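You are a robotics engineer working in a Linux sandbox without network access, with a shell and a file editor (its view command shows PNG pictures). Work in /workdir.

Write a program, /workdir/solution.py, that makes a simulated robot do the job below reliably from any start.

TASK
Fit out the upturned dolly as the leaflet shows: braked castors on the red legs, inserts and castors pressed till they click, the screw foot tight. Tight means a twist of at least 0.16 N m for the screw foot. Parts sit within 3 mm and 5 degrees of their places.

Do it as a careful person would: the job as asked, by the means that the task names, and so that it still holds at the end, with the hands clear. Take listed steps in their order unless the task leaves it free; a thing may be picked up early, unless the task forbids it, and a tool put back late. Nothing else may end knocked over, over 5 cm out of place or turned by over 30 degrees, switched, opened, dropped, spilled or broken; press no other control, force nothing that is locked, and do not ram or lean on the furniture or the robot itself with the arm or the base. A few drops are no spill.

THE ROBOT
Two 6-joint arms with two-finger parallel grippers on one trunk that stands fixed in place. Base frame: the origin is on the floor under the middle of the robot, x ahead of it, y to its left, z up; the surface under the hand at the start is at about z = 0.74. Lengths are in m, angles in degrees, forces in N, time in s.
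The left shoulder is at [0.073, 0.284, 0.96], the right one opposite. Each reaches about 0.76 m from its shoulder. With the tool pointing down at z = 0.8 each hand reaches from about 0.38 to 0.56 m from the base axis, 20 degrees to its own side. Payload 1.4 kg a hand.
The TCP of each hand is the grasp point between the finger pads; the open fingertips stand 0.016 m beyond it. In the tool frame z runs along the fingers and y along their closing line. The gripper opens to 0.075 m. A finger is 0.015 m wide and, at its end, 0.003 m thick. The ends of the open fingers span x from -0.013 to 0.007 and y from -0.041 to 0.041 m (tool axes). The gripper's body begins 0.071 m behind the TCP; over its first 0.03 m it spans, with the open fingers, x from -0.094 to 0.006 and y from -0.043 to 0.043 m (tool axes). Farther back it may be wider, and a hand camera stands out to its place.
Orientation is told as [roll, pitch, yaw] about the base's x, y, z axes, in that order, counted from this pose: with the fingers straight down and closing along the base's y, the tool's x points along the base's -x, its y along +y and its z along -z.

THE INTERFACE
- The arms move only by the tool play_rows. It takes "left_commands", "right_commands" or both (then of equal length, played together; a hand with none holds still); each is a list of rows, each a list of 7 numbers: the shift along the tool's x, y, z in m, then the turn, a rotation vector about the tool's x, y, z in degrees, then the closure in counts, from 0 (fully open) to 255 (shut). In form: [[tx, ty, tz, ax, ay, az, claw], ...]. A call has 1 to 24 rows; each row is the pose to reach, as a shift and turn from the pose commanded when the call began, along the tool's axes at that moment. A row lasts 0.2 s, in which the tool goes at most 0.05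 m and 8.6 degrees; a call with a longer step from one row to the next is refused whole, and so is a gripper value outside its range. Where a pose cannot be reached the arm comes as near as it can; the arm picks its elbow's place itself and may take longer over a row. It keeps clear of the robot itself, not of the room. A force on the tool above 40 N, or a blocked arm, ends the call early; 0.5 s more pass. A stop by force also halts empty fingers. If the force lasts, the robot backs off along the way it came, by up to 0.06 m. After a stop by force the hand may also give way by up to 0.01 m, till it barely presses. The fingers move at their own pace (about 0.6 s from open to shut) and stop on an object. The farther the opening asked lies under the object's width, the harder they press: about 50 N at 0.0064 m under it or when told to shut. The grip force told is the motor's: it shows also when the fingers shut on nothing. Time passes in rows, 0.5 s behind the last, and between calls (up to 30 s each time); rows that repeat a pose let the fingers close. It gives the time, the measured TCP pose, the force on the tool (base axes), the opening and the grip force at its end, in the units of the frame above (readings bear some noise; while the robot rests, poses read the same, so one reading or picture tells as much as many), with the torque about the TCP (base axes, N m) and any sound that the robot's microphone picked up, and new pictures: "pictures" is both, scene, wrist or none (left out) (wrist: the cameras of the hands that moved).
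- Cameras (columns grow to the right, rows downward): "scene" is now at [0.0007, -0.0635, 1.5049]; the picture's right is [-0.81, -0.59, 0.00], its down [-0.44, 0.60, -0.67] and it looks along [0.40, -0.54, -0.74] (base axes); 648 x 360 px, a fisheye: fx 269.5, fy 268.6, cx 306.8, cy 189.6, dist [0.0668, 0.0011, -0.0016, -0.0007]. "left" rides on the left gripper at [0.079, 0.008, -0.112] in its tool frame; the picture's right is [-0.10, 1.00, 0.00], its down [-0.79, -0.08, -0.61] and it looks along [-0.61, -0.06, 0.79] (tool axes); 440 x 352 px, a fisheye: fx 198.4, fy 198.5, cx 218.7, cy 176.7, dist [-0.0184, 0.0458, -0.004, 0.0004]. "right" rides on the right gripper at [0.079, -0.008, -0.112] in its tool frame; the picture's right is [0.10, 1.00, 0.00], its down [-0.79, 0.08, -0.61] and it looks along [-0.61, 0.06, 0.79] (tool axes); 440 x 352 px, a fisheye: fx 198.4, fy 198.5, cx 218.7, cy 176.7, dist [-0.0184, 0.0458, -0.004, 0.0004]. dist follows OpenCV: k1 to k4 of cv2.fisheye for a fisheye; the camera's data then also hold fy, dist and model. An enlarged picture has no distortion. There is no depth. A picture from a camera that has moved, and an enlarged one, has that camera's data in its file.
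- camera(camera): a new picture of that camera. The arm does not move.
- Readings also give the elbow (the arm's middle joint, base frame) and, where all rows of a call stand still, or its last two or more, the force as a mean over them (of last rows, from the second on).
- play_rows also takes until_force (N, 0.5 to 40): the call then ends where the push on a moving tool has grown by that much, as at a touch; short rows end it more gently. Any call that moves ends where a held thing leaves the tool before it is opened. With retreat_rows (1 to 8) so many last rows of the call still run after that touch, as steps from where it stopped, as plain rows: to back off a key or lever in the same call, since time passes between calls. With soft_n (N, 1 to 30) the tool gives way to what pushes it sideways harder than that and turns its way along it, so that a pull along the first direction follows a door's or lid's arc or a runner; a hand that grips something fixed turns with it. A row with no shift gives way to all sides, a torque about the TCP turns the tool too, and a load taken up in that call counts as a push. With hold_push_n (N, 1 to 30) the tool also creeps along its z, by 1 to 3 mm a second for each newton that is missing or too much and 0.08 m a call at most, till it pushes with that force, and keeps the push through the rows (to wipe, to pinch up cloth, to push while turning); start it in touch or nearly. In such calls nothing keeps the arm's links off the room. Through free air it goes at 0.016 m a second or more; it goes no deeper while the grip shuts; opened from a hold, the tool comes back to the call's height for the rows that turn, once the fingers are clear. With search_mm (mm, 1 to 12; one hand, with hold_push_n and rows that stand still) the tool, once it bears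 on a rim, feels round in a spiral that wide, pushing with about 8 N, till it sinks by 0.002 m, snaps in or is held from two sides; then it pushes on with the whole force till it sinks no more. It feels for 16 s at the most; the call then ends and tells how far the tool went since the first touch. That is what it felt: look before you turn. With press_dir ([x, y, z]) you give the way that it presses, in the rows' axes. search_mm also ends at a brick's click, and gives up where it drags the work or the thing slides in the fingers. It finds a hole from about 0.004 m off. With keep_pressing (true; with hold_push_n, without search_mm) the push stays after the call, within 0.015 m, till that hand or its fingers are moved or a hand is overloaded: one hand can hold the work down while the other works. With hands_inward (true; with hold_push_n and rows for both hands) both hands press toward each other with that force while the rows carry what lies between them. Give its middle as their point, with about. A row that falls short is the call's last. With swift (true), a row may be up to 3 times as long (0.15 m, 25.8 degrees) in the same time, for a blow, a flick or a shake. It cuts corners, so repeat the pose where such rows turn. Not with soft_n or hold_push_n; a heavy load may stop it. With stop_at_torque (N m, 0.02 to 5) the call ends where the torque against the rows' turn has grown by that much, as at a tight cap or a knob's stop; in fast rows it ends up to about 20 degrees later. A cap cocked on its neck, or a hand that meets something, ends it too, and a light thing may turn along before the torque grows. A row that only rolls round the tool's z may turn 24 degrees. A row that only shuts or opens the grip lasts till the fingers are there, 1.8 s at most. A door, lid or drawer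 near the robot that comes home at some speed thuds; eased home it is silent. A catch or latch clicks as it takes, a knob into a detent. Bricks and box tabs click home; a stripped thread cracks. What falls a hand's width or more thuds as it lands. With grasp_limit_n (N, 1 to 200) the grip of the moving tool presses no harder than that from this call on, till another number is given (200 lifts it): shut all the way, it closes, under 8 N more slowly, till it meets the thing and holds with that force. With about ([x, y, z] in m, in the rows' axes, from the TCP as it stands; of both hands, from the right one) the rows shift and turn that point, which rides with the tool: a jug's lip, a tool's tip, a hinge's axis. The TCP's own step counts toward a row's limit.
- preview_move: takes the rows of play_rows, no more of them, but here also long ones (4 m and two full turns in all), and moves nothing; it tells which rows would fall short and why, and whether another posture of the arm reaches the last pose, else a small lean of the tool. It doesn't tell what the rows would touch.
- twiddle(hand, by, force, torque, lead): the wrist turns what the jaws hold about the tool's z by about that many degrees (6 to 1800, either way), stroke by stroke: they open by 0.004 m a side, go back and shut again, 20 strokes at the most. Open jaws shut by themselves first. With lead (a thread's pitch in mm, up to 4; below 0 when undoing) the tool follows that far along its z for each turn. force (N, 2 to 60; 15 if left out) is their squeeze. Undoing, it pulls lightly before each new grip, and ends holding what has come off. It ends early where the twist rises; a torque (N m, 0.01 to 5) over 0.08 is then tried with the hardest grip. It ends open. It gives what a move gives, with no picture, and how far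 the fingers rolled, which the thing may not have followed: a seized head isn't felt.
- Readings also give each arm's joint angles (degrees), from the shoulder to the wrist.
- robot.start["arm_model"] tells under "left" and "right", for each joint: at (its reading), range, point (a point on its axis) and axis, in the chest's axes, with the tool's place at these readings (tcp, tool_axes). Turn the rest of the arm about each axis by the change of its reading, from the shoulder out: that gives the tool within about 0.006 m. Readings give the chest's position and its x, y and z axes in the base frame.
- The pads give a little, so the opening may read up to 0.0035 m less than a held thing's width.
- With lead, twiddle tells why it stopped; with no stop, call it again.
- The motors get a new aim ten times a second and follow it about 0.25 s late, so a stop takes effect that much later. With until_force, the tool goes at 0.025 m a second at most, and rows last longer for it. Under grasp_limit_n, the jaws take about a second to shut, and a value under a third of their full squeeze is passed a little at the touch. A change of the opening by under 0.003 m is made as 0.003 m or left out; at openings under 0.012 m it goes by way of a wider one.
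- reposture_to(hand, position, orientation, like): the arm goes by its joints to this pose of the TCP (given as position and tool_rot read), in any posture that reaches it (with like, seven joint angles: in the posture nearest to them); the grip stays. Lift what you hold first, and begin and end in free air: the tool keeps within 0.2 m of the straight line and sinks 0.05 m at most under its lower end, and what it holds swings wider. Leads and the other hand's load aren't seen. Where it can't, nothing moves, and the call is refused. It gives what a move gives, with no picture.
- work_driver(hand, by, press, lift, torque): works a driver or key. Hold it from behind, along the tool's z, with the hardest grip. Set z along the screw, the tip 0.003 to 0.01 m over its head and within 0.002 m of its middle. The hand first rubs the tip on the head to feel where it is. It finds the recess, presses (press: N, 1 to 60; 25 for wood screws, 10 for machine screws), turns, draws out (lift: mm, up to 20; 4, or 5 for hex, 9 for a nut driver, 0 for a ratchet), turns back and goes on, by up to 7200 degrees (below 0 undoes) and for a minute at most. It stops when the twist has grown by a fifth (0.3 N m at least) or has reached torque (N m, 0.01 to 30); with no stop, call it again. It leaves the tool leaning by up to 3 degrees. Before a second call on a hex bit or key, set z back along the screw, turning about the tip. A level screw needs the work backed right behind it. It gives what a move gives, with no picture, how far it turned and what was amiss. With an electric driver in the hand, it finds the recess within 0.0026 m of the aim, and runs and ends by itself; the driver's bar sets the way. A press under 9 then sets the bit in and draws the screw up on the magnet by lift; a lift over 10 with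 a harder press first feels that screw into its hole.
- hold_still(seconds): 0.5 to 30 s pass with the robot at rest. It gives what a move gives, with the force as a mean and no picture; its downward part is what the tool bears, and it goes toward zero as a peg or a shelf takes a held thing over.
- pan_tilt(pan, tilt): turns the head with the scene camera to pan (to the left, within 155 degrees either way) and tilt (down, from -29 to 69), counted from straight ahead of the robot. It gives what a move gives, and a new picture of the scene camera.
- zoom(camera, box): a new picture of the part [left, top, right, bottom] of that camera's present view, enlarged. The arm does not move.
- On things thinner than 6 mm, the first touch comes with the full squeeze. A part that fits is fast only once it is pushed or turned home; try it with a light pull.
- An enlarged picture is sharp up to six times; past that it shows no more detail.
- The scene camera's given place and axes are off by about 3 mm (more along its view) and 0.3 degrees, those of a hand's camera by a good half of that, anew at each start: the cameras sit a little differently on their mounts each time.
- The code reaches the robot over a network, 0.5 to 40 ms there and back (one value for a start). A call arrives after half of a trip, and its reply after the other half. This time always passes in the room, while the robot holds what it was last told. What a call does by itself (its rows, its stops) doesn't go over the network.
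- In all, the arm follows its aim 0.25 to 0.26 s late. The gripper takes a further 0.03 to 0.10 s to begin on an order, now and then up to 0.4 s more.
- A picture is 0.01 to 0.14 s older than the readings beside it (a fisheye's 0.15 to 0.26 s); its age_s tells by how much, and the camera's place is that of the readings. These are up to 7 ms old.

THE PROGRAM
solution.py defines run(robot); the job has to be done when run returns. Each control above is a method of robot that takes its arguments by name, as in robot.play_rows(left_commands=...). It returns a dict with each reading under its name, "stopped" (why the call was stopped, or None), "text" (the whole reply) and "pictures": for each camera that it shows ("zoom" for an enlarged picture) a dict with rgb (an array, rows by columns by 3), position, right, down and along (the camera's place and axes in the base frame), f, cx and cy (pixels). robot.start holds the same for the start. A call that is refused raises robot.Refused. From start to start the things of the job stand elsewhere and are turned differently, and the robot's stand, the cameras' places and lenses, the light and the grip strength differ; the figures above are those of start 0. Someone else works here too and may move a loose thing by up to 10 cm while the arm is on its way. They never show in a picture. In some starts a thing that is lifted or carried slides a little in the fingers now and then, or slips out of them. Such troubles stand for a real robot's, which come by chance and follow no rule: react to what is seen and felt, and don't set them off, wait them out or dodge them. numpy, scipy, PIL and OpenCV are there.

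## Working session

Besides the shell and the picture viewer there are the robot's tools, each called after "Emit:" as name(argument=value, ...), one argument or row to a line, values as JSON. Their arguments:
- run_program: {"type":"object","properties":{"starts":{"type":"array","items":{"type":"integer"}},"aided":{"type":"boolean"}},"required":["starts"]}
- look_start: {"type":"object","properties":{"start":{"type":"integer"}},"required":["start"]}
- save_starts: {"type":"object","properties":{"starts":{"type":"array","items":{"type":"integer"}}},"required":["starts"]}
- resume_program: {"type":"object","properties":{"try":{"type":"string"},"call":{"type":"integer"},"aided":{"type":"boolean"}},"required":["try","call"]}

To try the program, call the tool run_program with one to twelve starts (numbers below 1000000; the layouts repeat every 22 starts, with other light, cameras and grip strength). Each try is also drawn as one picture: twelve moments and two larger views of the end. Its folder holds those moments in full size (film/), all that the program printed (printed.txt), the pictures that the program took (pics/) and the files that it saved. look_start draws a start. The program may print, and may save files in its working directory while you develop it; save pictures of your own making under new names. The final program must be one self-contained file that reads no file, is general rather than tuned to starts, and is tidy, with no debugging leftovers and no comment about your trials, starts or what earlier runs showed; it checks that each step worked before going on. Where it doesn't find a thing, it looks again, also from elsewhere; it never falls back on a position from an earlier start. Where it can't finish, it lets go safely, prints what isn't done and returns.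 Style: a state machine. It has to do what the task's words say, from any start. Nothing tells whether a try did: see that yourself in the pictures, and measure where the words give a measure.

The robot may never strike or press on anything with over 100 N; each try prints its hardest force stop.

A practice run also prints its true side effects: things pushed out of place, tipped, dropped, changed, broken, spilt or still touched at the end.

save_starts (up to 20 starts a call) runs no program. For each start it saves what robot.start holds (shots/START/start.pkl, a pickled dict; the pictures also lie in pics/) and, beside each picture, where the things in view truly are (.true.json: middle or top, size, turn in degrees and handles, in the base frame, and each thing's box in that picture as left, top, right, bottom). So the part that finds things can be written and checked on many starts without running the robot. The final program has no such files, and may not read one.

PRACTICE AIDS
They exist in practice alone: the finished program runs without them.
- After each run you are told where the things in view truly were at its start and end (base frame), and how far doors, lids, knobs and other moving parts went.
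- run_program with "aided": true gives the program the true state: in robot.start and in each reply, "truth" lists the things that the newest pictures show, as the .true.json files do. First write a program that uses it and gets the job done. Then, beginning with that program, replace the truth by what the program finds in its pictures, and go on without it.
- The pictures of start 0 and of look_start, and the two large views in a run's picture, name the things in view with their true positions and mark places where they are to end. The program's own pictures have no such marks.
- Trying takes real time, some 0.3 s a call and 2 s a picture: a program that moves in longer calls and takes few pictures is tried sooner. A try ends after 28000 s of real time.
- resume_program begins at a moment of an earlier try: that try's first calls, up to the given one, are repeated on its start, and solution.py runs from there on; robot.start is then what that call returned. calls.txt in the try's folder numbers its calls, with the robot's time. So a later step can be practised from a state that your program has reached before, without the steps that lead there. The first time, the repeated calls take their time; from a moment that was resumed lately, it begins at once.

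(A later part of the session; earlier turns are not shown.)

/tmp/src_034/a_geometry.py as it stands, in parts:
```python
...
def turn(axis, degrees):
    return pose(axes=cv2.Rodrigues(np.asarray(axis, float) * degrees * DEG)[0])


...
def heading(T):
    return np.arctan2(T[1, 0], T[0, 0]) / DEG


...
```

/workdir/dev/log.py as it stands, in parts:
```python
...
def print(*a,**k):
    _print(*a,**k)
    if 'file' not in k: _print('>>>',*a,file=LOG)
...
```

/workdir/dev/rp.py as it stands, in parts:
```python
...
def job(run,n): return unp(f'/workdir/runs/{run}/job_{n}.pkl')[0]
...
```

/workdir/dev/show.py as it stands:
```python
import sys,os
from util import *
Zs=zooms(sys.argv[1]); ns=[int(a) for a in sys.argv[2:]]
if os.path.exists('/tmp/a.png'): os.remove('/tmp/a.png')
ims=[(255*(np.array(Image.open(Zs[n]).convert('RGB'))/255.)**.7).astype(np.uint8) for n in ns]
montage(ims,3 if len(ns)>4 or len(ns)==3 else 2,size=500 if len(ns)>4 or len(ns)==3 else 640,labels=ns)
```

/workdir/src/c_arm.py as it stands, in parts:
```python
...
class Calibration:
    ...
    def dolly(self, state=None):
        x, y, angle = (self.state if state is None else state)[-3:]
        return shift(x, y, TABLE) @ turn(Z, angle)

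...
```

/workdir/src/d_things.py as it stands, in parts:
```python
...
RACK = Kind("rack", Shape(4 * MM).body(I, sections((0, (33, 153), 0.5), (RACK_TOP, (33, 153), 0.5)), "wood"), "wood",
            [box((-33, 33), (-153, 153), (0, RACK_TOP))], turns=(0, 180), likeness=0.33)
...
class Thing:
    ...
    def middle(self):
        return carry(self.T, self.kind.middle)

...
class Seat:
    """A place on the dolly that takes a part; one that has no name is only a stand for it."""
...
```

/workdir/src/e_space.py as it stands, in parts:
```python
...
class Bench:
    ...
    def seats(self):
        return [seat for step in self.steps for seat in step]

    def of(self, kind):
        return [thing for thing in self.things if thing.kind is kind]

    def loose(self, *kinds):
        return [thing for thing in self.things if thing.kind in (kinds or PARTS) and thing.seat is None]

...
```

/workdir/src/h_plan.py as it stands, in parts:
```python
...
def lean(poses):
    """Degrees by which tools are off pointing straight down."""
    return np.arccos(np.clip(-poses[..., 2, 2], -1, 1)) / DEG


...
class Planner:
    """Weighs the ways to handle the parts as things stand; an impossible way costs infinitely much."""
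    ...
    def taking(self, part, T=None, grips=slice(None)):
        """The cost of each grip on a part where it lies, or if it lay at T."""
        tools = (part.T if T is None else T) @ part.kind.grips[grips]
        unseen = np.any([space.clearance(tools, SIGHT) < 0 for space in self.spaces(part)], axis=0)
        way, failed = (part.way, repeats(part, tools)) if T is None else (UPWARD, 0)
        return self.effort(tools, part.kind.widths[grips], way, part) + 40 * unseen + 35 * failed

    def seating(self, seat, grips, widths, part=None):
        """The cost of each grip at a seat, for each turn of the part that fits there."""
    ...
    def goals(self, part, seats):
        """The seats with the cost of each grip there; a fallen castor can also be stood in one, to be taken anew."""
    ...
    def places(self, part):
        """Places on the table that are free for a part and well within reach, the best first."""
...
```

```bash
cd /workdir; cat src/b_vision.py
```

```text
# ---------------------------------------------------------------- pictures and the fitting of shapes

FISHEYE_SHIFT = 0.33    # pixels by which a fisheye picture lies off its enlargements


def camera_pose(picture):
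    return pose(picture["position"], squared(np.column_stack([picture[k] for k in ("right", "down", "along")])))


class View:
    """A picture with its lens and the pose of its camera."""

    def __init__(self, picture, camera=None):
        self.rgb = np.ascontiguousarray(picture["rgb"])
        self.focal = np.array([picture["f"], picture.get("fy", picture["f"])], float)
        self.centre = np.array([picture["cx"], picture["cy"]], float)
        self.bend = np.array(picture["dist"], float) if picture.get("dist") is not None else None
        if self.bend is not None:
            self.centre -= FISHEYE_SHIFT
        self.camera = camera_pose(picture) if camera is None else camera
        self.size = np.array(self.rgb.shape[1::-1])
        self.levels = {}

    def taken_from(self, camera):
        other = copy.copy(self)
        other.camera = camera
        return other

    def _stretch(self, angle):
        a, k = angle * angle, self.bend
        return 1 + a * (k[0] + a * (k[1] + a * (k[2] + a * k[3])))

    def pixels(self, points):
        local = (points - self.camera[:3, 3]) @ self.camera[:3, :3]
        if self.bend is None:
            scale = 1 / np.maximum(local[..., 2], 1e-4)
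        else:
            radius = np.maximum(np.hypot(local[..., 0], local[..., 1]), 1e-9)
            angle = np.arctan2(radius, local[..., 2])
            scale = angle * self._stretch(np.minimum(angle, 1.4)) / radius
        return self.centre + self.focal * local[..., :2] * scale[..., None]

    def rays(self, pixels):
        flat = (np.asarray(pixels, float) - self.centre) / self.focal
        radius = np.maximum(np.linalg.norm(flat, axis=-1, keepdims=True), 1e-9)
        angle = np.arctan(radius)
        if self.bend is not None:
            for _ in range(8):
                angle = radius / self._stretch(angle)
        return np.concatenate([flat / radius * np.sin(angle), np.cos(angle)], -1) @ self.camera[:3, :3].T

    def at_height(self, pixels, z):
        rays, eye = self.rays(pixels), self.camera[:3, 3]
        return eye + rays * (z - eye[2]) / np.minimum(rays[..., 2:], -1e-3)

    def shows(self, pixels, border=3):
        inside = np.all((pixels >= border) & (pixels <= self.size - 1 - border), axis=-1)
        if self.bend is not None:
            inside &= np.linalg.norm((pixels - self.centre) / self.focal, axis=-1) < 1.1
        return inside

    def sample(self, pixels, blur):
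        """Colours between the pixels of the smoothed picture."""
        if blur not in self.levels:
            self.levels[blur] = cv2.GaussianBlur(self.rgb.astype(np.float32), (0, 0), blur)
        pixels = pixels.astype(np.float32)
        return cv2.remap(self.levels[blur], pixels[..., 0], pixels[..., 1], cv2.INTER_LINEAR,
                         borderMode=cv2.BORDER_REPLICATE)


# How the logarithms of red, green and blue differ from their surroundings; last, the worth of any difference.
TINTS = {"blue": (-0.5, 0.0, 0.5, 0), "red": (0.55, -0.55, 0.0, 0), "yellow": (0.2, 0.25, -0.45, 0),
         "black": (-0.3, -0.2, -0.1, 0), "white": (-0.6, 0.2, 0.6, 0.5), "grey": (-0.6, 0.0, 0.6, 0.25),
         "light": (0.2, 0.2, 0.2, 0), "wood": (1.5, -0.6, -1.1, 0), "paper": (-0.3, 0.2, 0.9, 0),
         "steel": (0, 0, 0, 0.4), None: (0, 0, 0, 0)}


class Solid:
    """A convex body, less an optional convex hole."""

    def __init__(self, corners, tint=None, hole=None, grow=0.0):
        self.corners, self.tint, self.hole, self.grow = np.asarray(corners, float), tint, hole, grow
        self.planes = np.unique(ConvexHull(self.corners).equations.round(6), axis=0)

    def moved(self, T, grow=None):
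        other = Solid.__new__(Solid)
        other.corners, other.tint = carry(T, self.corners), self.tint
        other.planes, other.grow = self.planes @ inverse(T), self.grow if grow is None else grow
        other.hole = self.hole and self.hole.moved(T)
        return other

    def span(self, eye, rays):
        """Where rays enter and leave, in units of the rays."""
        slope = rays @ self.planes[:, :3].T
        slope[np.abs(slope) < 1e-12] = 1e-12
        t = -(self.planes[:, :3] @ eye + self.planes[:, 3] - self.grow) / slope
        return np.where(slope < 0, t, -np.inf).max(1), np.where(slope > 0, t, np.inf).min(1)

    def first_hit(self, eye, rays):
        enter, leave = self.span(eye, rays)
        if self.hole is not None:
            start, end = self.hole.span(eye, rays)
            enter = np.where((start <= enter) & (enter < end), end, enter)
        return np.where((enter < leave) & (enter > 0), enter, np.inf)

    def distance(self, points):
        """A lower bound of the points' distance, negative inside."""
        return (points @ self.planes[:, :3].T + self.planes[:, 3]).max(-1)


def section(half, radius, spacing):
    """Points, outward normals and tangents round a rectangle with rounded corners."""
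    core = np.broadcast_to(half, 2) - radius
    points, normals = [], []
    for k, sign in enumerate(((1, 1), (-1, 1), (-1, -1), (1, -1))):
        corner = core * sign
        count = int(round(radius * np.pi / 2 / spacing))
        for angle in (k + (np.arange(count) + 0.5) / max(count, 1)) * np.pi / 2:
            normals.append((np.cos(angle), np.sin(angle)))
            points.append(corner + radius * np.array(normals[-1]))
        normal = np.array([np.cos((k + 1) * np.pi / 2), np.sin((k + 1) * np.pi / 2)])
        along = np.array([-normal[1], normal[0]])
        length = 2 * core[k % 2]
        count = int(round(length / spacing))
        for s in (np.arange(count) + 0.5) / max(count, 1):
            normals.append(normal)
            points.append(corner + radius * normal + along * length * s)
    points, normals = (np.pad(np.array(a), ((0, 0), (0, 1))) for a in (points, normals))
    return points, normals, np.cross(Z, normals)


def prism(rings):
    """Corners of a body with the given (z, half width, corner radius) sections."""
    corners = []
    for z, half, radius in rings:
        count = 4 if radius > 4 * MM else 1
        for k, sign in enumerate(((1, 1), (-1, 1), (-1, -1), (1, -1))):
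            for angle in (k + np.arange(count + 1) / count) * np.pi / 2:
                corner = (np.broadcast_to(half, 2) - radius) * sign
                corners.append((corner[0] + radius * np.cos(angle), corner[1] + radius * np.sin(angle), z))
    return np.array(corners)


class Shape:
    """A rigid thing as the camera sees it: convex solids, and points along its edges.

    An edge point has a tangent, the normals of the two faces that meet there, a rounding radius, the tint
    of its outline, and the tint of its first face against the second where both are seen."""

    def __init__(self, spacing=2 * MM, gloss=0.0):
        self.spacing, self.solids, self.rows, self.tints = spacing, [], [], []
        self.gloss = gloss    # sine of the glancing angle under which a face mirrors the table and loses its colour

    def edge(self, T, points, tangents, first, second, radius, tint, crease=None):
        n = len(points)
        vectors = [np.broadcast_to(v, (n, 3)) @ T[:3, :3].T for v in (tangents, first, second)]
        keys = [np.broadcast_to(TINTS[name], (n, 4)) for name in (tint, crease)]
        self.rows.append(np.column_stack([carry(T, points), *vectors, *keys, np.full(n, radius)]))
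        self.tints += [tint] * n

    def line(self, T, a, b, first, second, radius, tint, crease=None):
        a, b = np.asarray(a, float), np.asarray(b, float)
        count = max(1, int(round(np.linalg.norm(b - a) / self.spacing)))
        points = a + (b - a) * (np.arange(count)[:, None] + 0.5) / count
        self.edge(T, points, unit(b - a), first, second, radius, tint, crease)

    def body(self, T, profile, tint, ends=(True, True), soft=0.0, hole=None, creases=None):
        """A convex body along z through (z, half width, corner radius) sections, its rims rounded by soft.

        creases gives a tint for the sections whose rim shows against the body itself."""
        self.solids.append(Solid(prism(profile), tint, hole and Solid(prism(hole)), -0.35 * MM).moved(T))
        slopes = [unit(np.array([b[0] - a[0], np.mean(a[1]) - np.mean(b[1])]))
                  for a, b in zip(profile, profile[1:])]
        slopes = [np.array([0.0, -1.0])] + slopes + [np.array([0.0, 1.0])]
        for k, (z, half, radius) in enumerate(profile):
            last = k == len(profile) - 1
            if (k == 0 and not ends[0]) or (last and not ends[1]):
                continue
            points, normals, tangents = section(half, radius, self.spacing)
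            lower, upper = (normals * s[0] + Z * s[1] for s in slopes[k:k + 2])
            core = points + Z * z - soft * (lower + upper) / (1 + dot(lower, upper))[:, None]
            self.edge(T, core, tangents, upper, lower, soft, tint, (creases or {}).get(k))
        for (z0, half, radius), (z1, other, _) in zip(profile, profile[1:]):
            if np.allclose(half, other):
                for sx, sy in itertools.product((-1, 1), repeat=2):
                    x, y = (np.broadcast_to(half, 2) - radius) * (sx, sy)
                    self.line(T, (x, y, z0), (x, y, z1), sx * X, sy * Y, radius, tint)
        return self

    def plate(self, T, corners, thickness, tint):
        """A flat convex polygon (corners anticlockwise in x and y) from z = 0 to its thickness."""
        corners = np.pad(np.asarray(corners, float), ((0, 0), (0, 1)))
        self.solids.append(Solid(np.r_[corners, corners + Z * thickness], None, None, -0.2 * MM).moved(T))
        for a, b in zip(corners, np.roll(corners, -1, 0)):
            for z, face in ((0.0, -Z), (thickness, Z)):
                self.line(T, a + Z * z, b + Z * z, face, unit(np.cross(b - a, Z)), 0.0, tint)
        return self

    def mouth(self, T, half, radius, tint, crease, flare=0.0):
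        """The rim of a hole that opens toward z; flare is the slope of the face round it."""
        points, normals, tangents = section(half, radius, self.spacing)
        self.edge(T, points, tangents, unit(Z - flare * normals), -normals, 0.0, tint, crease)
        return self

    def squashed(self, direction, ratio):
        """The shape with its extent along a direction changed by a ratio."""
        other, A = copy.copy(self), np.eye(3) + (ratio - 1) * np.outer(direction, direction)
        other.rows = [np.column_stack([rows[:, :3] @ A, rows[:, 3:]]) for rows in self.rows]
        other.solids = [Solid(s.corners @ A, s.tint, s.hole and Solid(s.hole.corners @ A), s.grow) for s in self.solids]
        return other

    def outline(self, T, view, blockers):
        """The edge points that a view shows of the shape at pose T, in the shape's frame.

        Gives the points, their pixels, the directions across the edges in the picture and the tints."""
        if len(self.rows) > 1:
            self.rows = [np.vstack(self.rows)]
        rows = self.rows[0]
        back = inverse(T)
        eye = carry(back, view.camera[:3, 3])
        core, tangent, first, second = (rows[:, k:k + 3] for k in (0, 3, 6, 9))
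        radius = rows[:, 20:]
        sight = eye - core
        facing = dot(first, sight) > radius[:, 0], dot(second, sight) > radius[:, 0]
        creased = facing[0] & facing[1] & rows[:, 16:20].any(1)
        across = sight - tangent * dot(sight, tangent)[:, None]
        lean = radius / np.maximum(np.linalg.norm(across, axis=1, keepdims=True), 1e-6)
        out = unit(np.cross(tangent, sight))
        out *= np.sign(dot(out, np.where(creased[:, None], second - first, first + second)))[:, None]
        normal = np.where(creased[:, None], unit(first + second),
                          out * np.sqrt(np.maximum(1 - lean ** 2, 0)) + unit(across) * lean)
        points = core + radius * normal
        pixels = view.pixels(carry(T, points))
        steep = np.abs(dot(tangent, unit(sight))) < 0.97
        plain = np.maximum(dot(first, unit(sight)), dot(second, unit(sight))) >= self.gloss
        keep = np.flatnonzero(((facing[0] != facing[1]) | creased) & steep & plain & view.shows(pixels))
        points, pixels, out, tangent, creased = (a[keep] for a in (points, pixels, out, tangent, creased))
        tints = np.array(self.tints, object)[keep]
        keys = np.where(creased[:, None], rows[keep, 16:20], rows[keep, 12:16])
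        seen = np.ones(len(keep), bool)
        rays, beside = points - eye, points + out * 0.8 * MM - eye
        for solid in self.solids + [s.moved(back) for s in blockers]:
            seen &= solid.first_hit(eye, rays) > 0.997
            if solid.tint is not None:
                alike = np.flatnonzero((tints == solid.tint) & ~creased & seen)
                seen[alike] = np.isinf(solid.first_hit(eye, beside[alike]))
        points, pixels, out, tangent, keys = (a[seen] for a in (points, pixels, out, tangent, keys))
        along = unit(view.pixels(carry(T, points + tangent * 1e-4)) - pixels)
        normals = along[:, ::-1] * (1, -1)
        normals *= np.sign(dot(normals, view.pixels(carry(T, points + out * 1e-4)) - pixels))[:, None]
        return points, pixels, normals, keys


def edge_profiles(view, pixels, normals, keys, reach):
    """Contrast of the expected tint across each edge point, within reach pixels."""
    stride = 0.5 if reach <= 5 else 1.0 if reach <= 14 else 2.0
    blur = 0.6 if reach <= 5 else stride
    pad = 3 if stride < 1 else 2
    count = int(np.ceil(reach / stride))
    offsets = np.arange(-count - pad, count + pad + 1) * stride
    grid = pixels[:, None] + offsets[:, None] * normals[:, None]
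    side = 1.5 * (normals[:, ::-1] * (1, -1))[:, None]
    colours = sum(view.sample(grid + k * side, blur) for k in (-1, 0, 1)) / 3
    tone = np.log(colours + 6.0)
    change = tone[:, :-2 * pad] - tone[:, 2 * pad:]
    contrast = dot(change, keys[:, None, :3]) + keys[:, 3:] * np.linalg.norm(change, axis=-1)
    return offsets[pad:-pad], np.where(view.shows(grid[:, pad:-pad], 1), contrast, 0.0), colours


def find_edges(view, pixels, normals, keys, reach):
    """Offset in pixels and strength (0 to 1) of the likeliest edge near each point."""
    offsets, contrast, colours = edge_profiles(view, pixels, normals, keys, reach)
    peak = np.zeros(contrast.shape, bool)
    peak[:, 1:-1] = (contrast[:, 1:-1] >= contrast[:, :-2]) & (contrast[:, 1:-1] > contrast[:, 2:])
    strength = np.clip((contrast - 0.04) / 0.16, 0, 1) * peak
    best = np.argmax(strength * (contrast + 0.1) * np.exp(-0.7 * (offsets / reach) ** 2), axis=1)
    rows = np.arange(len(best))
    pad = (colours.shape[1] - len(offsets)) // 2
    window = colours[rows[:, None], best[:, None] + np.arange(2 * pad + 1)]
    fall = np.maximum(-np.diff(dot(window, (window[:, 0] - window[:, -1])[:, None]), axis=1), 0) ** 2 + 1e-9
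    middle = fall @ (np.arange(2 * pad) - pad + 0.5) / fall.sum(1)
    return offsets[best] + middle * (offsets[1] - offsets[0]), strength[rows, best]


class Fit:
    """The outcome of a fit: pose, its information matrix, and how much of the outline was found."""

    def __init__(self, T, information, found, expected):
        self.T, self.information, self.found, self.expected = T, information, found, expected
        self.share = found / max(expected, 1)

    def good(self, share=0.55, found=25):
        return self.share >= share and self.found >= found

    def worth(self):
        return self.share * min(self.found, 60)


def edge_system(shape, T, view, blockers, reach):
    """Edge offsets in pixels, their strengths and their derivatives by a step of the shape."""
    points, pixels, normals, keys = shape.outline(T, view, blockers)
    if len(points) == 0:
        return np.zeros(0), np.zeros(0), np.zeros((0, 6)), np.zeros(0)
    world = carry(T, points)
    slope = np.column_stack([dot(view.pixels(world + 1e-5 * T[:3, k]) - pixels, normals) / 1e-5
                             for k in range(3)])
    scale = np.linalg.norm(slope, axis=1) * MM
    offsets, strength = find_edges(view, pixels, normals, keys, max(2.5, reach * np.median(scale)))
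    return offsets, strength, np.column_stack([slope, np.cross(points, slope)]), scale


def fit_shape(shape, guess, views, prior, reaches=(4, 2, 1, 0.6), blockers=(), start=None):
    """Pose of a shape from its edges in some views; reaches are the shrinking search widths in mm."""
    T = guess if start is None else start
    for reach in reaches:
        parts = [edge_system(shape, T, view, blockers, reach) for view in views]
        offsets, strength, slopes, scale = (np.concatenate(a) for a in zip(*parts))
        noise = np.hypot(0.3, 0.12 * scale)
        width = np.maximum(0.4 * reach * scale, 2.0 * noise)
        pull = to_step(inverse(T) @ guess)
        step = np.zeros(6)
        for k in range(6):
            misses = offsets - slopes @ step
            weights = strength / (1 + (misses / width / (2 if k == 0 else 1)) ** 2) ** 2 / (8 * noise ** 2)
            information = slopes.T @ (slopes * weights[:, None])
            step = np.linalg.solve(information + prior, slopes.T @ (weights * offsets) + prior @ pull)
        T = T @ to_pose(step)
    misses = np.abs(offsets - slopes @ step)
    hits = (strength > 0.3) & (misses < np.maximum(1.0, 0.4 * scale))
    return Fit(T, information, int(hits.sum()), len(hits))


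def slide_to_match(shape, T, view, blockers, reach, slack=0.0):
    """The swing about the camera (up to reach mm at the shape) that best lays the shape on the picture.

    Gives how well it then matches, with edges counted up to slack mm away, and the swung pose."""
    points, pixels, normals, keys = shape.outline(T, view, blockers)
    if len(points) < 10:
        return 0.0, T
    middle, eye = pixels.mean(0), view.camera[:3, 3]
    scale = MM / np.linalg.norm(np.diff(view.rays([middle, middle + 0.707]), axis=0))
    scale /= np.linalg.norm(carry(T, points.mean(0)) - eye)
    reach *= scale
    offsets, contrast, _ = edge_profiles(view, pixels, normals, keys, 1.42 * reach)
    stride = offsets[1] - offsets[0]
    strength = maximum_filter1d(np.clip(contrast / 0.3, 0, 1), 1 + 2 * int(slack * scale / stride), axis=1)
    line = np.linspace(-reach, reach, min(2 * int(reach / stride) + 1, 41))
    moves = np.stack(np.meshgrid(line, line), -1).reshape(-1, 2)
    index = np.clip(np.rint((normals @ moves.T - offsets[0]) / stride).astype(int), 0, len(offsets) - 1)
    score = np.take_along_axis(strength, index, 1).sum(0) * (1 - 0.05 * dot(moves, moves) / reach ** 2)
    a, b = view.rays([middle, middle + moves[score.argmax()]])
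    return score.max() / (len(points) + 10), pose(eye) @ to_pose(np.r_[0, 0, 0, np.cross(a, b)]) @ pose(-eye) @ T
```

```bash
cd /workdir; grep -n "^LOOK\|>>>\|seated" runs/043_start1/log.txt | sed -n '/leg insert/,$p' | cut -c1-150 | head -70; python - <<'E'
from PIL import Image
im=Image.open('/workdir/runs/043_start1/film.png'); print(im.size)
E
```

```text
343:LOOK t=1086 call=494 leg insert[ 0.22 -0.69] -> blue corner 1 cost 0 lean 0
363:   seated #92 leg insert 120/1.00 x1 [-0.52  0.01 -1.96  0.16 -0.35 -0.05] fast
365:LOOK t=1139 call=523 leg insert[ 0.3  -0.63] -> blue corner 2 cost 0 lean 0
385:   seated #96 leg insert 122/1.00 x1 [ 0.38 -0.04 -2.59 -0.02  0.53 -0.08] fast
387:LOOK t=1190 call=550 leg insert[ 0.38 -0.71] -> red corner 1 cost 68 lean 15
407:   seated #100 leg insert 101/0.94 x1 [ 0.58 -0.06 -1.66 -0.21 -0.08 -0.05] fast
409:LOOK t=1229 call=573 leg insert[ 0.48 -0.65] -> [ 0.34 -0.58] cost 116 lean 30
419:LOOK t=1256 call=588 leg insert[ 0.34 -0.58] -> red corner 2 cost 16 lean 0
439:   seated #107 leg insert 120/1.00 x1 [ 0.5   0.02 -1.33 -0.06  0.48 -0.16] fast
441:LOOK t=1301 call=615 plain castor[ 0.3  -0.13] -> blue corner 1 cost 0 lean 0
446:>>> grasp: DROPPED plain castor
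453:LOOK t=1330 call=632 plain castor[ 0.48 -0.12] -> blue corner 1 cost 60 lean 15
458:>>> grasp: DROPPED plain castor
465:LOOK t=1382 call=647 plain castor[ 0.24 -0.2 ] -> [ 0.39 -0.01] cost 350 lean 8
475:LOOK t=1462 call=666 plain castor[ 0.37 -0.01] -> STAND -90 cost 246 lean 47
482:LOOK t=1490 call=673 plain castor[ 0.37 -0.01] -> STAND -90 cost 241 lean 48
497:LOOK t=1576 call=695 plain castor[ 0.27 -0.29] -> blue corner 1 cost 0 lean 0
518:   seated #125 plain castor 181/0.68 x1 [ 0.17  0.02 -1.57  0.05 -0.33  0.28] fast
520:LOOK t=1623 call=721 plain castor[ 0.5  -0.24] -> [ 0.39 -0.01] cost 402 lean 23
530:LOOK t=1672 call=742 plain castor[ 0.37 -0.01] -> STAND 120 cost 256 lean 47
546:LOOK t=1732 call=771 plain castor[ 0.47 -0.29] -> blue corner 2 cost 23 lean 0
567:   seated #135 plain castor 215/0.80 x1 [ 0.08  0.24 -1.59 -0.09 -0.3  -0.17] fast
569:LOOK t=1780 call=799 braked castor[ 0.36 -0.13] -> red corner 1 cost 1 lean 1
574:>>> grasp: DROPPED braked castor
581:LOOK t=1808 call=816 braked castor[ 0.55 -0.12] -> red corner 1 cost 73 lean 15
586:>>> grasp: DROPPED braked castor
592:LOOK t=1857 call=833 braked castor[ 0.54 -0.12] -> red corner 1 cost 71 lean 15
612:   seated #145 braked castor 226/0.69 x1 [ 0.08 -0.42 -0.45 -0.49 -0.56 -1.75] fast
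614:LOOK t=1912 call=860 braked castor[ 0.37 -0.29] -> FISH cost 124 lean 0
621:LOOK t=1927 call=865 braked castor[ 0.37 -0.29] -> FISH cost 124 lean 0
628:LOOK t=1971 call=870 braked castor[ 0.37 -0.3 ] -> FISH cost 124 lean 0
637:LOOK t=2047 call=877 braked castor[ 0.37 -0.3 ] -> FISH cost 124 lean 0
640:LOOK t=2082 call=879 braked castor[ 0.37 -0.3 ] -> FISH cost 124 lean 0
649:LOOK t=2134 call=887 braked castor[ 0.37 -0.29] -> FISH cost 124 lean 0
656:LOOK t=2174 call=891 braked castor[ 0.37 -0.3 ] -> FISH cost 124 lean 0
667:LOOK t=2289 call=901 braked castor[ 0.37 -0.3 ] -> FISH cost 124 lean 0
674:LOOK t=2335 call=906 braked castor[ 0.37 -0.3 ] -> FISH cost 124 lean 0
683:LOOK t=2412 call=913 braked castor[ 0.37 -0.29] -> FISH cost 124 lean 0
686:LOOK t=2447 call=915 braked castor[ 0.37 -0.3 ] -> FISH cost 124 lean 0
689:LOOK t=2453 call=917 braked castor[ 0.37 -0.29] -> FISH cost 124 lean 0
696:LOOK t=2470 call=922 braked castor[ 0.37 -0.29] -> FISH cost 124 lean 0
703:LOOK t=2509 call=927 braked castor[ 0.37 -0.29] -> FISH cost 124 lean 0
711:>>> Not done: braked castor at the red corner 2
(1280, 1000)
```

View /workdir/runs/043_start1/film.png

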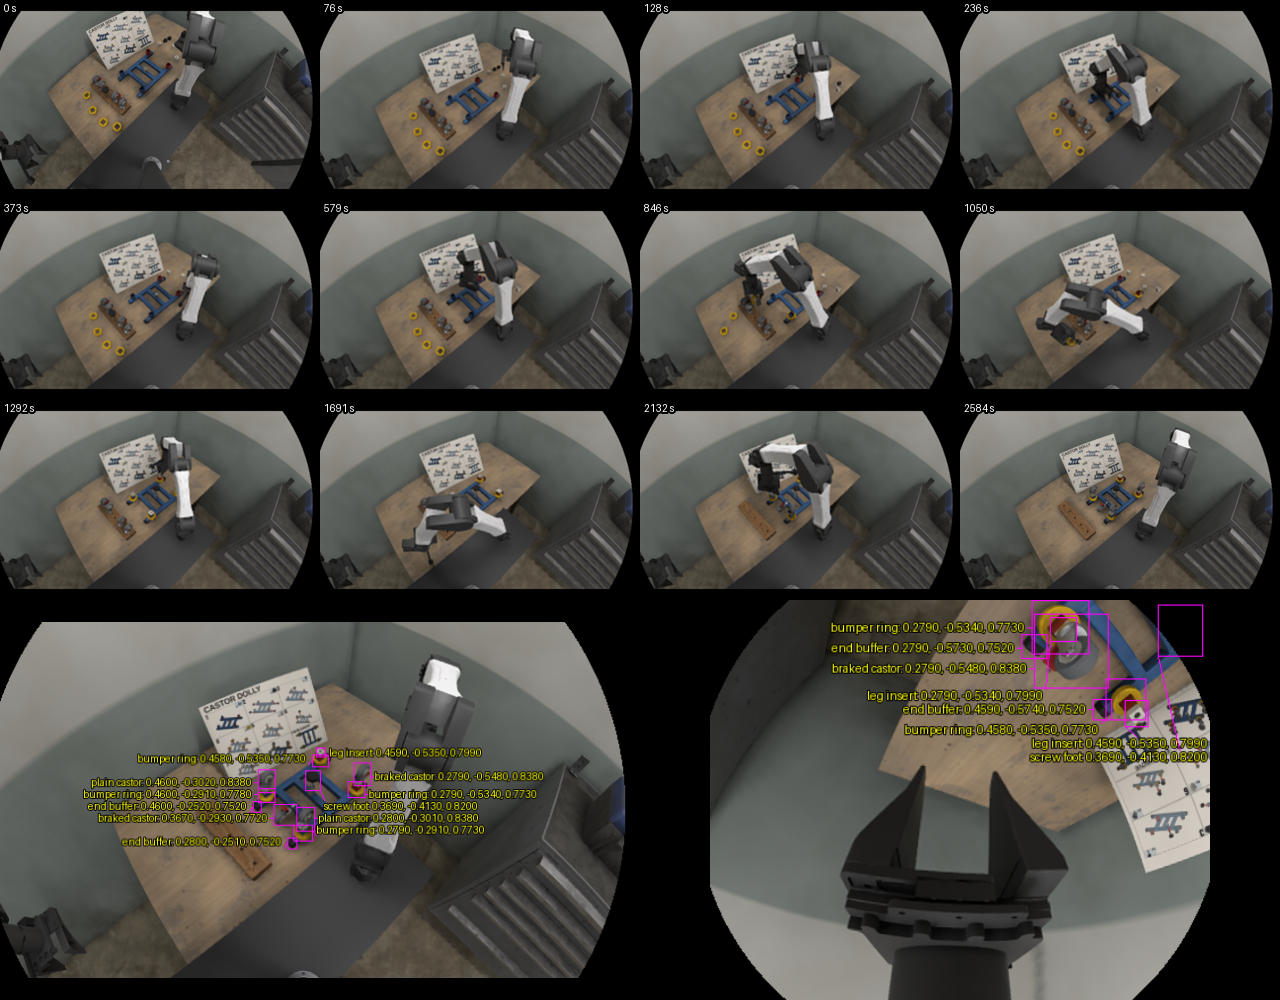

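```bash
cd /workdir; cat dev/rp.py dev/f7.py dev/dv.py; grep -n "^LOOK\|^CHOOSE\|^LEAVE\|load\|reloc" runs/043_start17/log.txt | sed -n '/FISH c\|FISH cost 244/,$p' | head -40 | cut -c1-170
```

```text
from dv import *
import io,os
_KINDS={k.name:k for k in PARTS+(DOLLY,RACK,LEAFLET,TRUNK)}
class Stub:
    Refused=Exception
class _U(pickle.Unpickler):
    def persistent_load(s,k): return s.robot if k=='robot' else _KINDS[k] if isinstance(k,str) else State[k[1]] if k[0]=='S' else View(load(zooms(s.run)[k[1]]),np.array(k[2]))
    def find_class(s,m,n): return globals()[n] if n in globals() and isinstance(globals()[n],type) and not m.startswith('numpy') else super().find_class(m,n)
def unp(path):
    with open(path,'rb') as f:
        u=_U(f); u.run=path.split('/runs/')[1].split('/')[0]; u.robot=Stub(); u.robot.start={'pictures':{'right':load('/workdir/start0/pics/000_right')}}; return u.load()
def job(run,n): return unp(f'/workdir/runs/{run}/job_{n}.pkl')[0]
def jobs(run): return sorted(int(f.split('_')[-1][:-4]) for f in glob.glob(f'/workdir/runs/{run}/job_*.pkl'))
def clear(J,T,width,part=None):
    for t in J.bench.things+[J.bench.trunk]:
        if t is part: continue
        c=Space([t],table=False).clearance(T[None],hand_balls(width))[0]
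        if c<.02: print('   ',t.kind.name,t.middle().round(3),'%.1f'%(c*1e3))
def view_of(run,n,J):
    p=load(zooms(run)[n]); v=View(p)
    if v.camera[2,3]>1.35: return v,[]
    st=load(f'/workdir/runs/{run}/pics/000_right') if glob.glob(f'/workdir/runs/{run}/pics/000_right*') else None
    mount=shift(.079,-.008,-.112)@pose(axes=J.arm.mount[:3,:3])
    q=joint_angles(inverse(J.arm.base)@v.camera@inverse(mount))
    return v.taken_from(J.hand.model.camera(q)),hand_solids(J.hand.model.tool(q),OPENING)
def snap(run,n,name): return unp(f'/workdir/runs/{run}/snap/{n}_{name}.pkl')
from rp import *
run,jn,kind=(('040_start22',630,PLAIN),('040_start24',676,BRAKED),('040_start22',600,PLAIN))[int(sys.argv[1])]
J=job(run,jn); part=J.bench.loose(kind)[0]; rack=J.bench.of(RACK)[0]; print(run,'rack',rack.T[:2,3].round(2),round(heading(rack.T)),'dolly',J.bench.dolly.T[:2,3].round(2))
seats=[s for s in J.bench.seats() if s.kind is kind and not s.done]; print([s.where for s in seats]); ry=rack.T[1,3]
for x,y in ((.25,-.02),(.4,-.02),(.5,-.03),(.57,-.06),(.62,-.1),(.4,-.215),(.55,-.2)):
    row=''; t=time.time()
    for rest in kind.rests:
        for yaw in range(0,360,30):
            part.T=shift(x,y,TABLE)@turn(Z,yaw)@pose(-carry(rest,kind.middle)*(1,1,0))@rest
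            if J.bench.space(part,table=False).clearance(part.T[None],kind.balls())[0]<0: row+='.'; continue
            m=next_move(J.hand,J.bench,seats,J.home)
            row+='-' if m is None else ('D' if m.seat.where else 'S') if m.seat else 'F' if m.place is None else 'T'
        row+=' '
    print((x,y),row,'%.0fs'%(time.time()-t),flush=True)
import sys,glob,pickle,time
from util import *
for f in sorted(glob.glob('/workdir/src/[a-y]_*.py')):
    exec(compile(open(f).read(),f,'exec'),globals())
def overlay(view,items,blockers=(),scale=2,gamma=0.6,crop=None):
    im=(255*(view.rgb/255.)**gamma).astype(np.uint8)
    im=cv2.resize(im,None,fx=scale,fy=scale,interpolation=cv2.INTER_CUBIC)
    for shape,T in items:
        pts,pix,nrm,keys=shape.outline(T,view,blockers)
        if not len(pts): continue
        off,st=find_edges(view,pix,nrm,keys,3)
        for u,o,s in zip(pix,off,st):
            c=(0,255,0) if s>.3 and abs(o)<1 else (255,255,0) if s>.3 else (255,0,255)
            cv2.circle(im,tuple(np.int32(((u+.5)*scale-.5)*16)),16,c,-1,cv2.LINE_AA,4)
    if crop: im=im[int(crop[1]*scale):int(crop[3]*scale),int(crop[0]*scale):int(crop[2]*scale)]
    return im
from scipy.spatial import cKDTree
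def fit_dims(build,P,free,obs,reaches=(3,2,1.5,1,.7,.7),verbose=True,sig=5):
    """obs: list of dict(views,T,prior,blockers). Joint fit of dims and poses"""
    P=dict(P)
    for reach in reaches:
        s=build(P); alt=[build({**P,k:P[k]+0.05}) for k in free]
        H=np.eye(len(free))/sig**2; g=np.zeros(len(free)); n=0; ne=0
        for o in obs:
            f=fit_shape(s,o.get('T0',o['T']),o['views'],o['prior'],(reach,),o['blockers'],start=o['T']); o['T']=f.T; o['fit']=f
            Js=[];rs=[];ws=[]
            for v in o['views']:
                pts,pix,nrm,keys=s.outline(f.T,v,o['blockers'])
                if len(pts)<5: continue
                off,st,sl,sc=edge_system(s,f.T,v,o['blockers'],reach)
                cols=[]
                for a in alt:
                    p2,x2,n2,k2=a.outline(f.T,v,o['blockers'])
                    d,i=cKDTree(np.c_[p2,n2*.002]).query(np.c_[pts,nrm*.002])
                    c=dot(x2[i]-pix,nrm)/0.05; c[np.abs(c)>3*sc]=0; cols.append(c)
                noise=np.hypot(.3,.12*sc); width=np.maximum(.4*reach*sc,2*noise)
                Js.append(np.c_[sl,np.array(cols).T]); rs.append(off); ws.append(st/(1+(off/width)**2)**2/(8*noise**2))
            if not Js: continue
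            J=np.vstack(Js); r=np.concatenate(rs); w=np.concatenate(ws)
            A=J.T@(J*w[:,None]); b=J.T@(w*r); A[:6,:6]+=o['prior']; b[:6]+=o['prior']@to_step(inverse(f.T)@o.get('T0',f.T))
            K=np.linalg.solve(A[:6,:6],A[:6,6:]); H+=A[6:,6:]-A[6:,:6]@K; g+=b[6:]-K.T@b[:6]; n+=f.found; ne+=f.found/max(f.share,1e-6)
        d=np.linalg.solve(H,g)
        for k,x in zip(free,d): P[k]+=x
        if verbose: print(reach,'share %.2f'%(n/max(ne,1)),' '.join('%s=%.2f'%(k,P[k]) for k in free))
    print('sd',' '.join('%s=%.2f'%(k,x) for k,x in zip(free,np.sqrt(np.diag(np.linalg.inv(H))))))
    return P
def gripper0(T,w,grow=2*MM):
    out=[]
    for s in(-1,1):
        lv=[(16,-8,3),(-12,-34,8),(-60,-94,29),(-74,-94,29)]
        for a,b in ((0,2),(1,4)):
            out.append(Solid([(x*MM,s*(w/2+y*MM),z*MM) for z,x0,t in lv[a:b] for x in(x0,7.5) for y in(0,t)],grow=grow).moved(T))
    out.append(Solid(np.array(list(itertools.product((-94,7),(-48,48),(-98,-60))))*MM,grow=grow).moved(T))
    out.append(Solid(prism([(-.22,.031,.031),(-.09,.031,.031)])+(-.044,0,0),grow=grow).moved(T))
    return out
def readT(r,side='right'):
    return pose(r[side+'_position'],Rotation.from_euler('xyz',r[side+'_tool_rot'],degrees=True).as_matrix()@np.diag([-1.,1,-1]))
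540:LOOK t=2571 call=731 plain castor[ 0.46 -0.21] -> FISH cost 244 lean 30
541:   reloc #156 plain castor [ 0.46 -0.21] 150/0.82 x62 [-1.1 -0.1  1.9  5.5]
546:   load #158 191/0.82 x2  [ 2.29  2.9  -1.09] [-2.79  1.15  2.1 ] w 26.4
547:   load #159 190/0.84 x2  [-0.01  0.19 -0.18] [-0.51 -0.02  0.03] w 26.4
549:LEAVE t=2635 call=747 
550:CHOOSE t=2640 call=750 
551:LOOK t=2640 call=750 plain castor[0.29 0.01] -> FISH cost 196 lean 0
552:   reloc #160 plain castor [0.29 0.01] 207/0.61 x3 [ 1.1  2.5 -0.4  1.4]
557:   load #162 184/0.83 x2  [-0.52  1.65 -0.76] [-3.24  0.43  2.84] w 26.9
558:   load #163 193/0.85 x2  [-0.03  0.03 -0.11] [-0.29 -0.07 -0.05] w 26.9
560:LEAVE t=2673 call=766 
561:CHOOSE t=2678 call=769 
562:LOOK t=2678 call=769 plain castor[0.3  0.01] -> FISH cost 196 lean 0
563:   reloc #164 plain castor [0.3  0.01] 195/0.59 x3 [-0.5 -3.5 -0.2  1.1]
568:   load #166 197/0.85 x2  [-0.02  2.04 -0.31] [-1.33  0.81  0.31] w 26.7
570:LEAVE t=2701 call=782 
571:CHOOSE t=2706 call=785 
572:LOOK t=2706 call=785 plain castor[0.3  0.01] -> FISH cost 196 lean 0
573:   reloc #167 plain castor [0.3  0.01] 215/0.63 x4 [ 2.  -0.2  2.8  1.6]
578:   load #169 202/0.87 x2  [0.32 1.46 0.74] [2.03 0.53 0.21] w 26.6
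580:LEAVE t=2728 call=797 
581:CHOOSE t=2732 call=800 
582:LOOK t=2732 call=800 plain castor[0.3  0.01] -> FISH cost 196 lean 0
583:   reloc #170 plain castor [0.3  0.01] 182/0.52 x2 [-1.4 -1.3  3.7  1.2]
594:   reloc #175 braked castor [ 0.29 -0.12] 208/0.58 x4 [ 0.6 -0.6  1.   0.7]
611:CHOOSE t=3083 call=833 
612:LOOK t=3083 call=833 plain castor[0.3  0.01] -> FISH cost 196 lean 0
613:   reloc #183 plain castor [0.3  0.01] 148/0.80 x34 [-1.2  0.3  4.6  1. ]
618:   load #185 155/0.68 x2  [-1.21 -3.99  2.2 ] [-1.9  -1.91  1.79] w 27.4
619:   load #186 155/0.68 x2  [-0.02  0.04 -0.05] [-0.24 -0.05  0.01] w 27.4
621:LEAVE t=3156 call=848 
622:CHOOSE t=3160 call=851 
623:LOOK t=3160 call=851 plain castor[0.3  0.01] -> FISH cost 196 lean 0
624:   reloc #187 plain castor [0.3  0.01] 223/0.64 x3 [ 0.7 -3.   3.2  1.9]
629:   load #189 146/0.67 x2  [-0.82 -1.43  1.5 ] [ 2.02 -0.78  2.85] w 26.9
631:LEAVE t=3185 call=864 
632:CHOOSE t=3189 call=867 
633:LOOK t=3189 call=867 plain castor[0.29 0.01] -> FISH cost 196 lean 0
634:   reloc #190 plain castor [0.29 0.01] 156/0.45 x3 [-2.  -0.2  3.1  0.8]
639:   reloc #192 braked castor [ 0.29 -0.12] 146/0.55 x4 [-0.5  1.4  2.5  0.6]
```

```bash
cd /workdir/dev; python show.py 043_start17 156 158 160 162 170 183; sed -n 530,552p ../runs/043_start17/log.txt | cut -c1-170
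```

```text
SEARCH t=2440 call=723 
   parts #152 missing [0, 1, 0, 0, 0, 0]
SEARCH t=2473 call=725 
   parts #153 missing [0, 1, 0, 0, 0, 0]
SEARCH t=2506 call=727 
   parts #154 missing [0, 1, 0, 0, 0, 0]
SEARCH t=2538 call=729 
   parts #155 missing [0, 1, 0, 0, 0, 0]
SEARCH t=2571 call=731 
CHOOSE t=2571 call=731 
LOOK t=2571 call=731 plain castor[ 0.46 -0.21] -> FISH cost 244 lean 30
   reloc #156 plain castor [ 0.46 -0.21] 150/0.82 x62 [-1.1 -0.1  1.9  5.5]
GRASP t=2594 call=735 
   trim #157 178/0.60 x1 True [-1.32 -0.39 -0.23]
   settle [-0.35  0.33  0.01]
CARRY t=2619 call=740 
   load #158 191/0.82 x2  [ 2.29  2.9  -1.09] [-2.79  1.15  2.1 ] w 26.4
   load #159 190/0.84 x2  [-0.01  0.19 -0.18] [-0.51 -0.02  0.03] w 26.4
LAY t=2632 call=745 
LEAVE t=2635 call=747 
CHOOSE t=2640 call=750 
LOOK t=2640 call=750 plain castor[0.29 0.01] -> FISH cost 196 lean 0
   reloc #160 plain castor [0.29 0.01] 207/0.61 x3 [ 1.1  2.5 -0.4  1.4]
```

View /tmp/a.png

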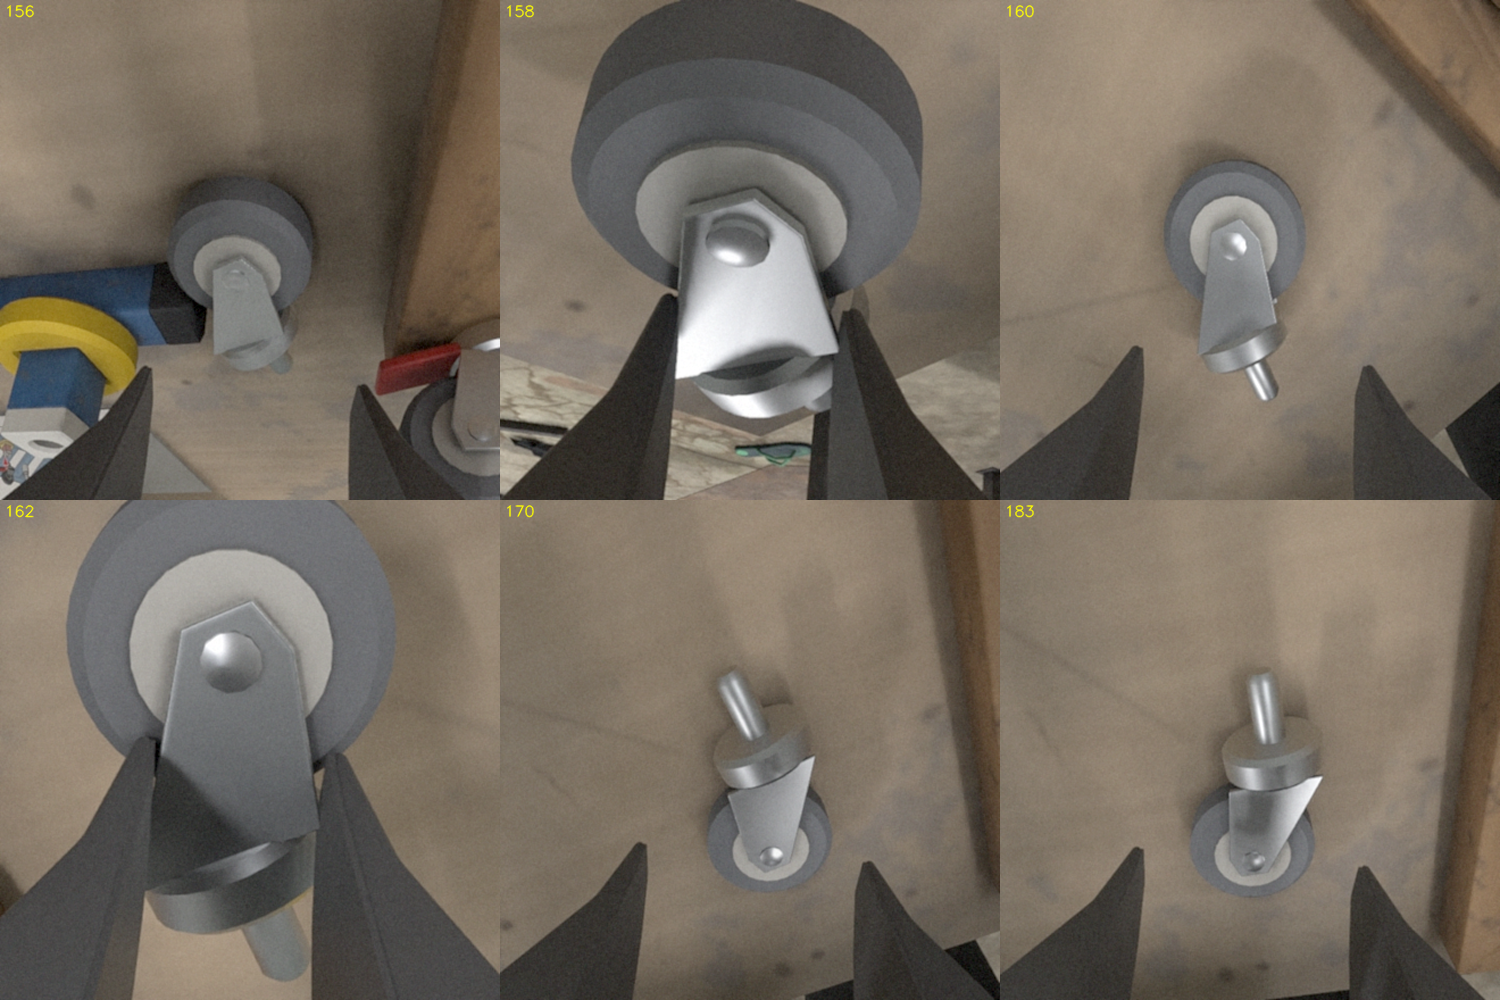

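```bash
cd /workdir/dev; cat > v1.py <<'E'
from rp import *
run,n=sys.argv[1],int(sys.argv[2])
J=job(run,n); seats=next([s for s in st if not s.done] for st in J.bench.steps if not all(s.done for s in st)); kind=seats[0].kind
print([s.where for s in seats],'dolly',J.bench.dolly.T[:2,3].round(3),'rack',J.bench.of(RACK)[0].T[:2,3].round(3))
P=Planner(J.hand,J.bench)
for part in J.bench.loose(kind):
    print(part.middle().round(3),'up',part.T[2,:3].round(2),'stem dir',(-part.T[:3,2]).round(2))
    t=P.taking(part); print('taking',{int(k):int(t[k]) for k in np.flatnonzero(np.isfinite(t))})
    g=P.goals(part,seats)
    for s,c in g:
        if np.isfinite(c).any(): print('  ',s.where,round(heading(s.T)),{int(k):int(c[k]) for k in np.flatnonzero(np.isfinite(c)) if k>=10})
    print('places',[tuple(s[:2,3].round(2).tolist()) for s in P.places(part)])
E
python v1.py 043_start17 750
```

```text
['blue corner 1', 'blue corner 2'] dolly [ 0.372 -0.409] rack [ 0.353 -0.106]
[0.294 0.013 0.756] up [-0.11 -0.99 -0.08] stem dir [-0.87  0.49  0.08]
taking {12: 7, 13: 12, 16: 20, 24: 62}
   blue corner 1 0 {49: 138, 50: 136}
   blue corner 2 0 {}
   None 30 {48: 175}
   None 60 {48: 175}
   None 90 {35: 195}
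   None 120 {48: 184}
   None 180 {49: 358, 50: 368}
   None -120 {51: 237}
   None -90 {19: 194, 35: 185}
   None -60 {}
   None -30 {51: 175}
   None 30 {48: 180, 49: 180}
   None 60 {48: 177}
   None 90 {48: 177}
   None 120 {35: 263, 48: 187}
   None -90 {51: 177}
   None -60 {19: 186, 51: 177}
   None -30 {}
places [(0.3, 0.02), (0.24, 0.04), (0.27, 0.02), (0.27, 0.04), (0.32, 0.02), (0.3, 0.04), (0.32, -0.01), (0.24, 0.02), (0.34, 0.02), (0.32, 0.04), (0.34, -0.01), (0.3, -0.01)]
```

```bash
cd /workdir/dev; cat > v2.py <<'E'
from rp import *
import rp,dv
run,n=sys.argv[1],int(sys.argv[2])
dv.MOST_LEAN=95
J=job(run,n); seats=next([s for s in st if not s.done] for st in J.bench.steps if not all(s.done for s in st)); kind=seats[0].kind
P=Planner(J.hand,J.bench)
part=J.bench.loose(kind)[0]
np.set_printoptions(linewidth=200)
for seat in seats:
  print(seat.where)
  for k,g in enumerate(kind.grips):
    if k<10 or 26<=k<42: continue
    row=''
    for yaw in range(0,360,15):
        st=Seat(kind,seat.T@turn(Z,yaw)); c=P.seating(st,kind.grips[k:k+1],kind.widths[k:k+1],part).min()
        row+='.' if not np.isfinite(c) else str(min(9,int(max(0,c-3*lean(g))/10)))
    print('%2d lean %3.0f camz %+.2f %s'%(k,lean(g),g[2,0],row))
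E
python v2.py 043_start17 750
```

```text
blue corner 1
10 lean  60 camz -0.87 ........................
11 lean  75 camz -0.97 ........................
12 lean  90 camz -1.00 ........................
13 lean 105 camz -0.97 ........................
14 lean 120 camz -0.87 ........................
15 lean 135 camz -0.71 ........................
16 lean  75 camz +0.97 .....1..................
17 lean  60 camz +0.87 .....0..................
18 lean  54 camz +0.81 .....0............1.....
19 lean  48 camz +0.74 .....0............1.....
20 lean  90 camz +0.00 ........................
21 lean  90 camz -0.00 ........................
22 lean  90 camz -0.00 ........................
23 lean  90 camz -0.00 ........................
24 lean  90 camz -0.00 ........................
25 lean  90 camz -0.00 ........................
42 lean 135 camz -0.71 ........................
43 lean 135 camz +0.71 ........................
44 lean  90 camz -1.00 ........................
45 lean  90 camz +1.00 ........................
46 lean  60 camz -0.87 ..........1.............
47 lean  60 camz +0.87 ...........00...........
48 lean  45 camz -0.71 ..000...0000............
49 lean  45 camz +0.71 00.........00..........1
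50 lean  45 camz +0.71 0...........10.........0
51 lean  45 camz -0.71 ..............000....00.
52 lean  60 camz +0.87 1.......................
53 lean  60 camz -0.87 ........................
54 lean  90 camz +1.00 ........................
55 lean  90 camz -1.00 ........................
blue corner 2
10 lean  60 camz -0.87 00...0..............0000
11 lean  75 camz -0.97 .1..................0.0.
12 lean  90 camz -1.00 ........................
13 lean 105 camz -0.97 ........................
14 lean 120 camz -0.87 ........................
15 lean 135 camz -0.71 ........................
16 lean  75 camz +0.97 ....................0...
17 lean  60 camz +0.87 ....................0...
18 lean  54 camz +0.81 ....................0...
19 lean  48 camz +0.74 ...................00...
20 lean  90 camz +0.00 ........................
21 lean  90 camz -0.00 ........................
22 lean  90 camz -0.00 ........................
23 lean  90 camz -0.00 ........................
24 lean  90 camz -0.00 ........................
25 lean  90 camz -0.00 ........................
42 lean 135 camz -0.71 ........................
43 lean 135 camz +0.71 ........................
44 lean  90 camz -1.00 ........................
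45 lean  90 camz +1.00 ........................
46 lean  60 camz -0.87 .0000000...0............
47 lean  60 camz +0.87 ..0.....................
48 lean  45 camz -0.71 .00000000.401...........
49 lean  45 camz +0.71 .00.......2.1...........
50 lean  45 camz +0.71 .............20.........
51 lean  45 camz -0.71 .............00000000..0
52 lean  60 camz +0.87 ..............0.........
53 lean  60 camz -0.87 ..............0000004..0
54 lean  90 camz +1.00 ........................
55 lean  90 camz -1.00 ........................
```

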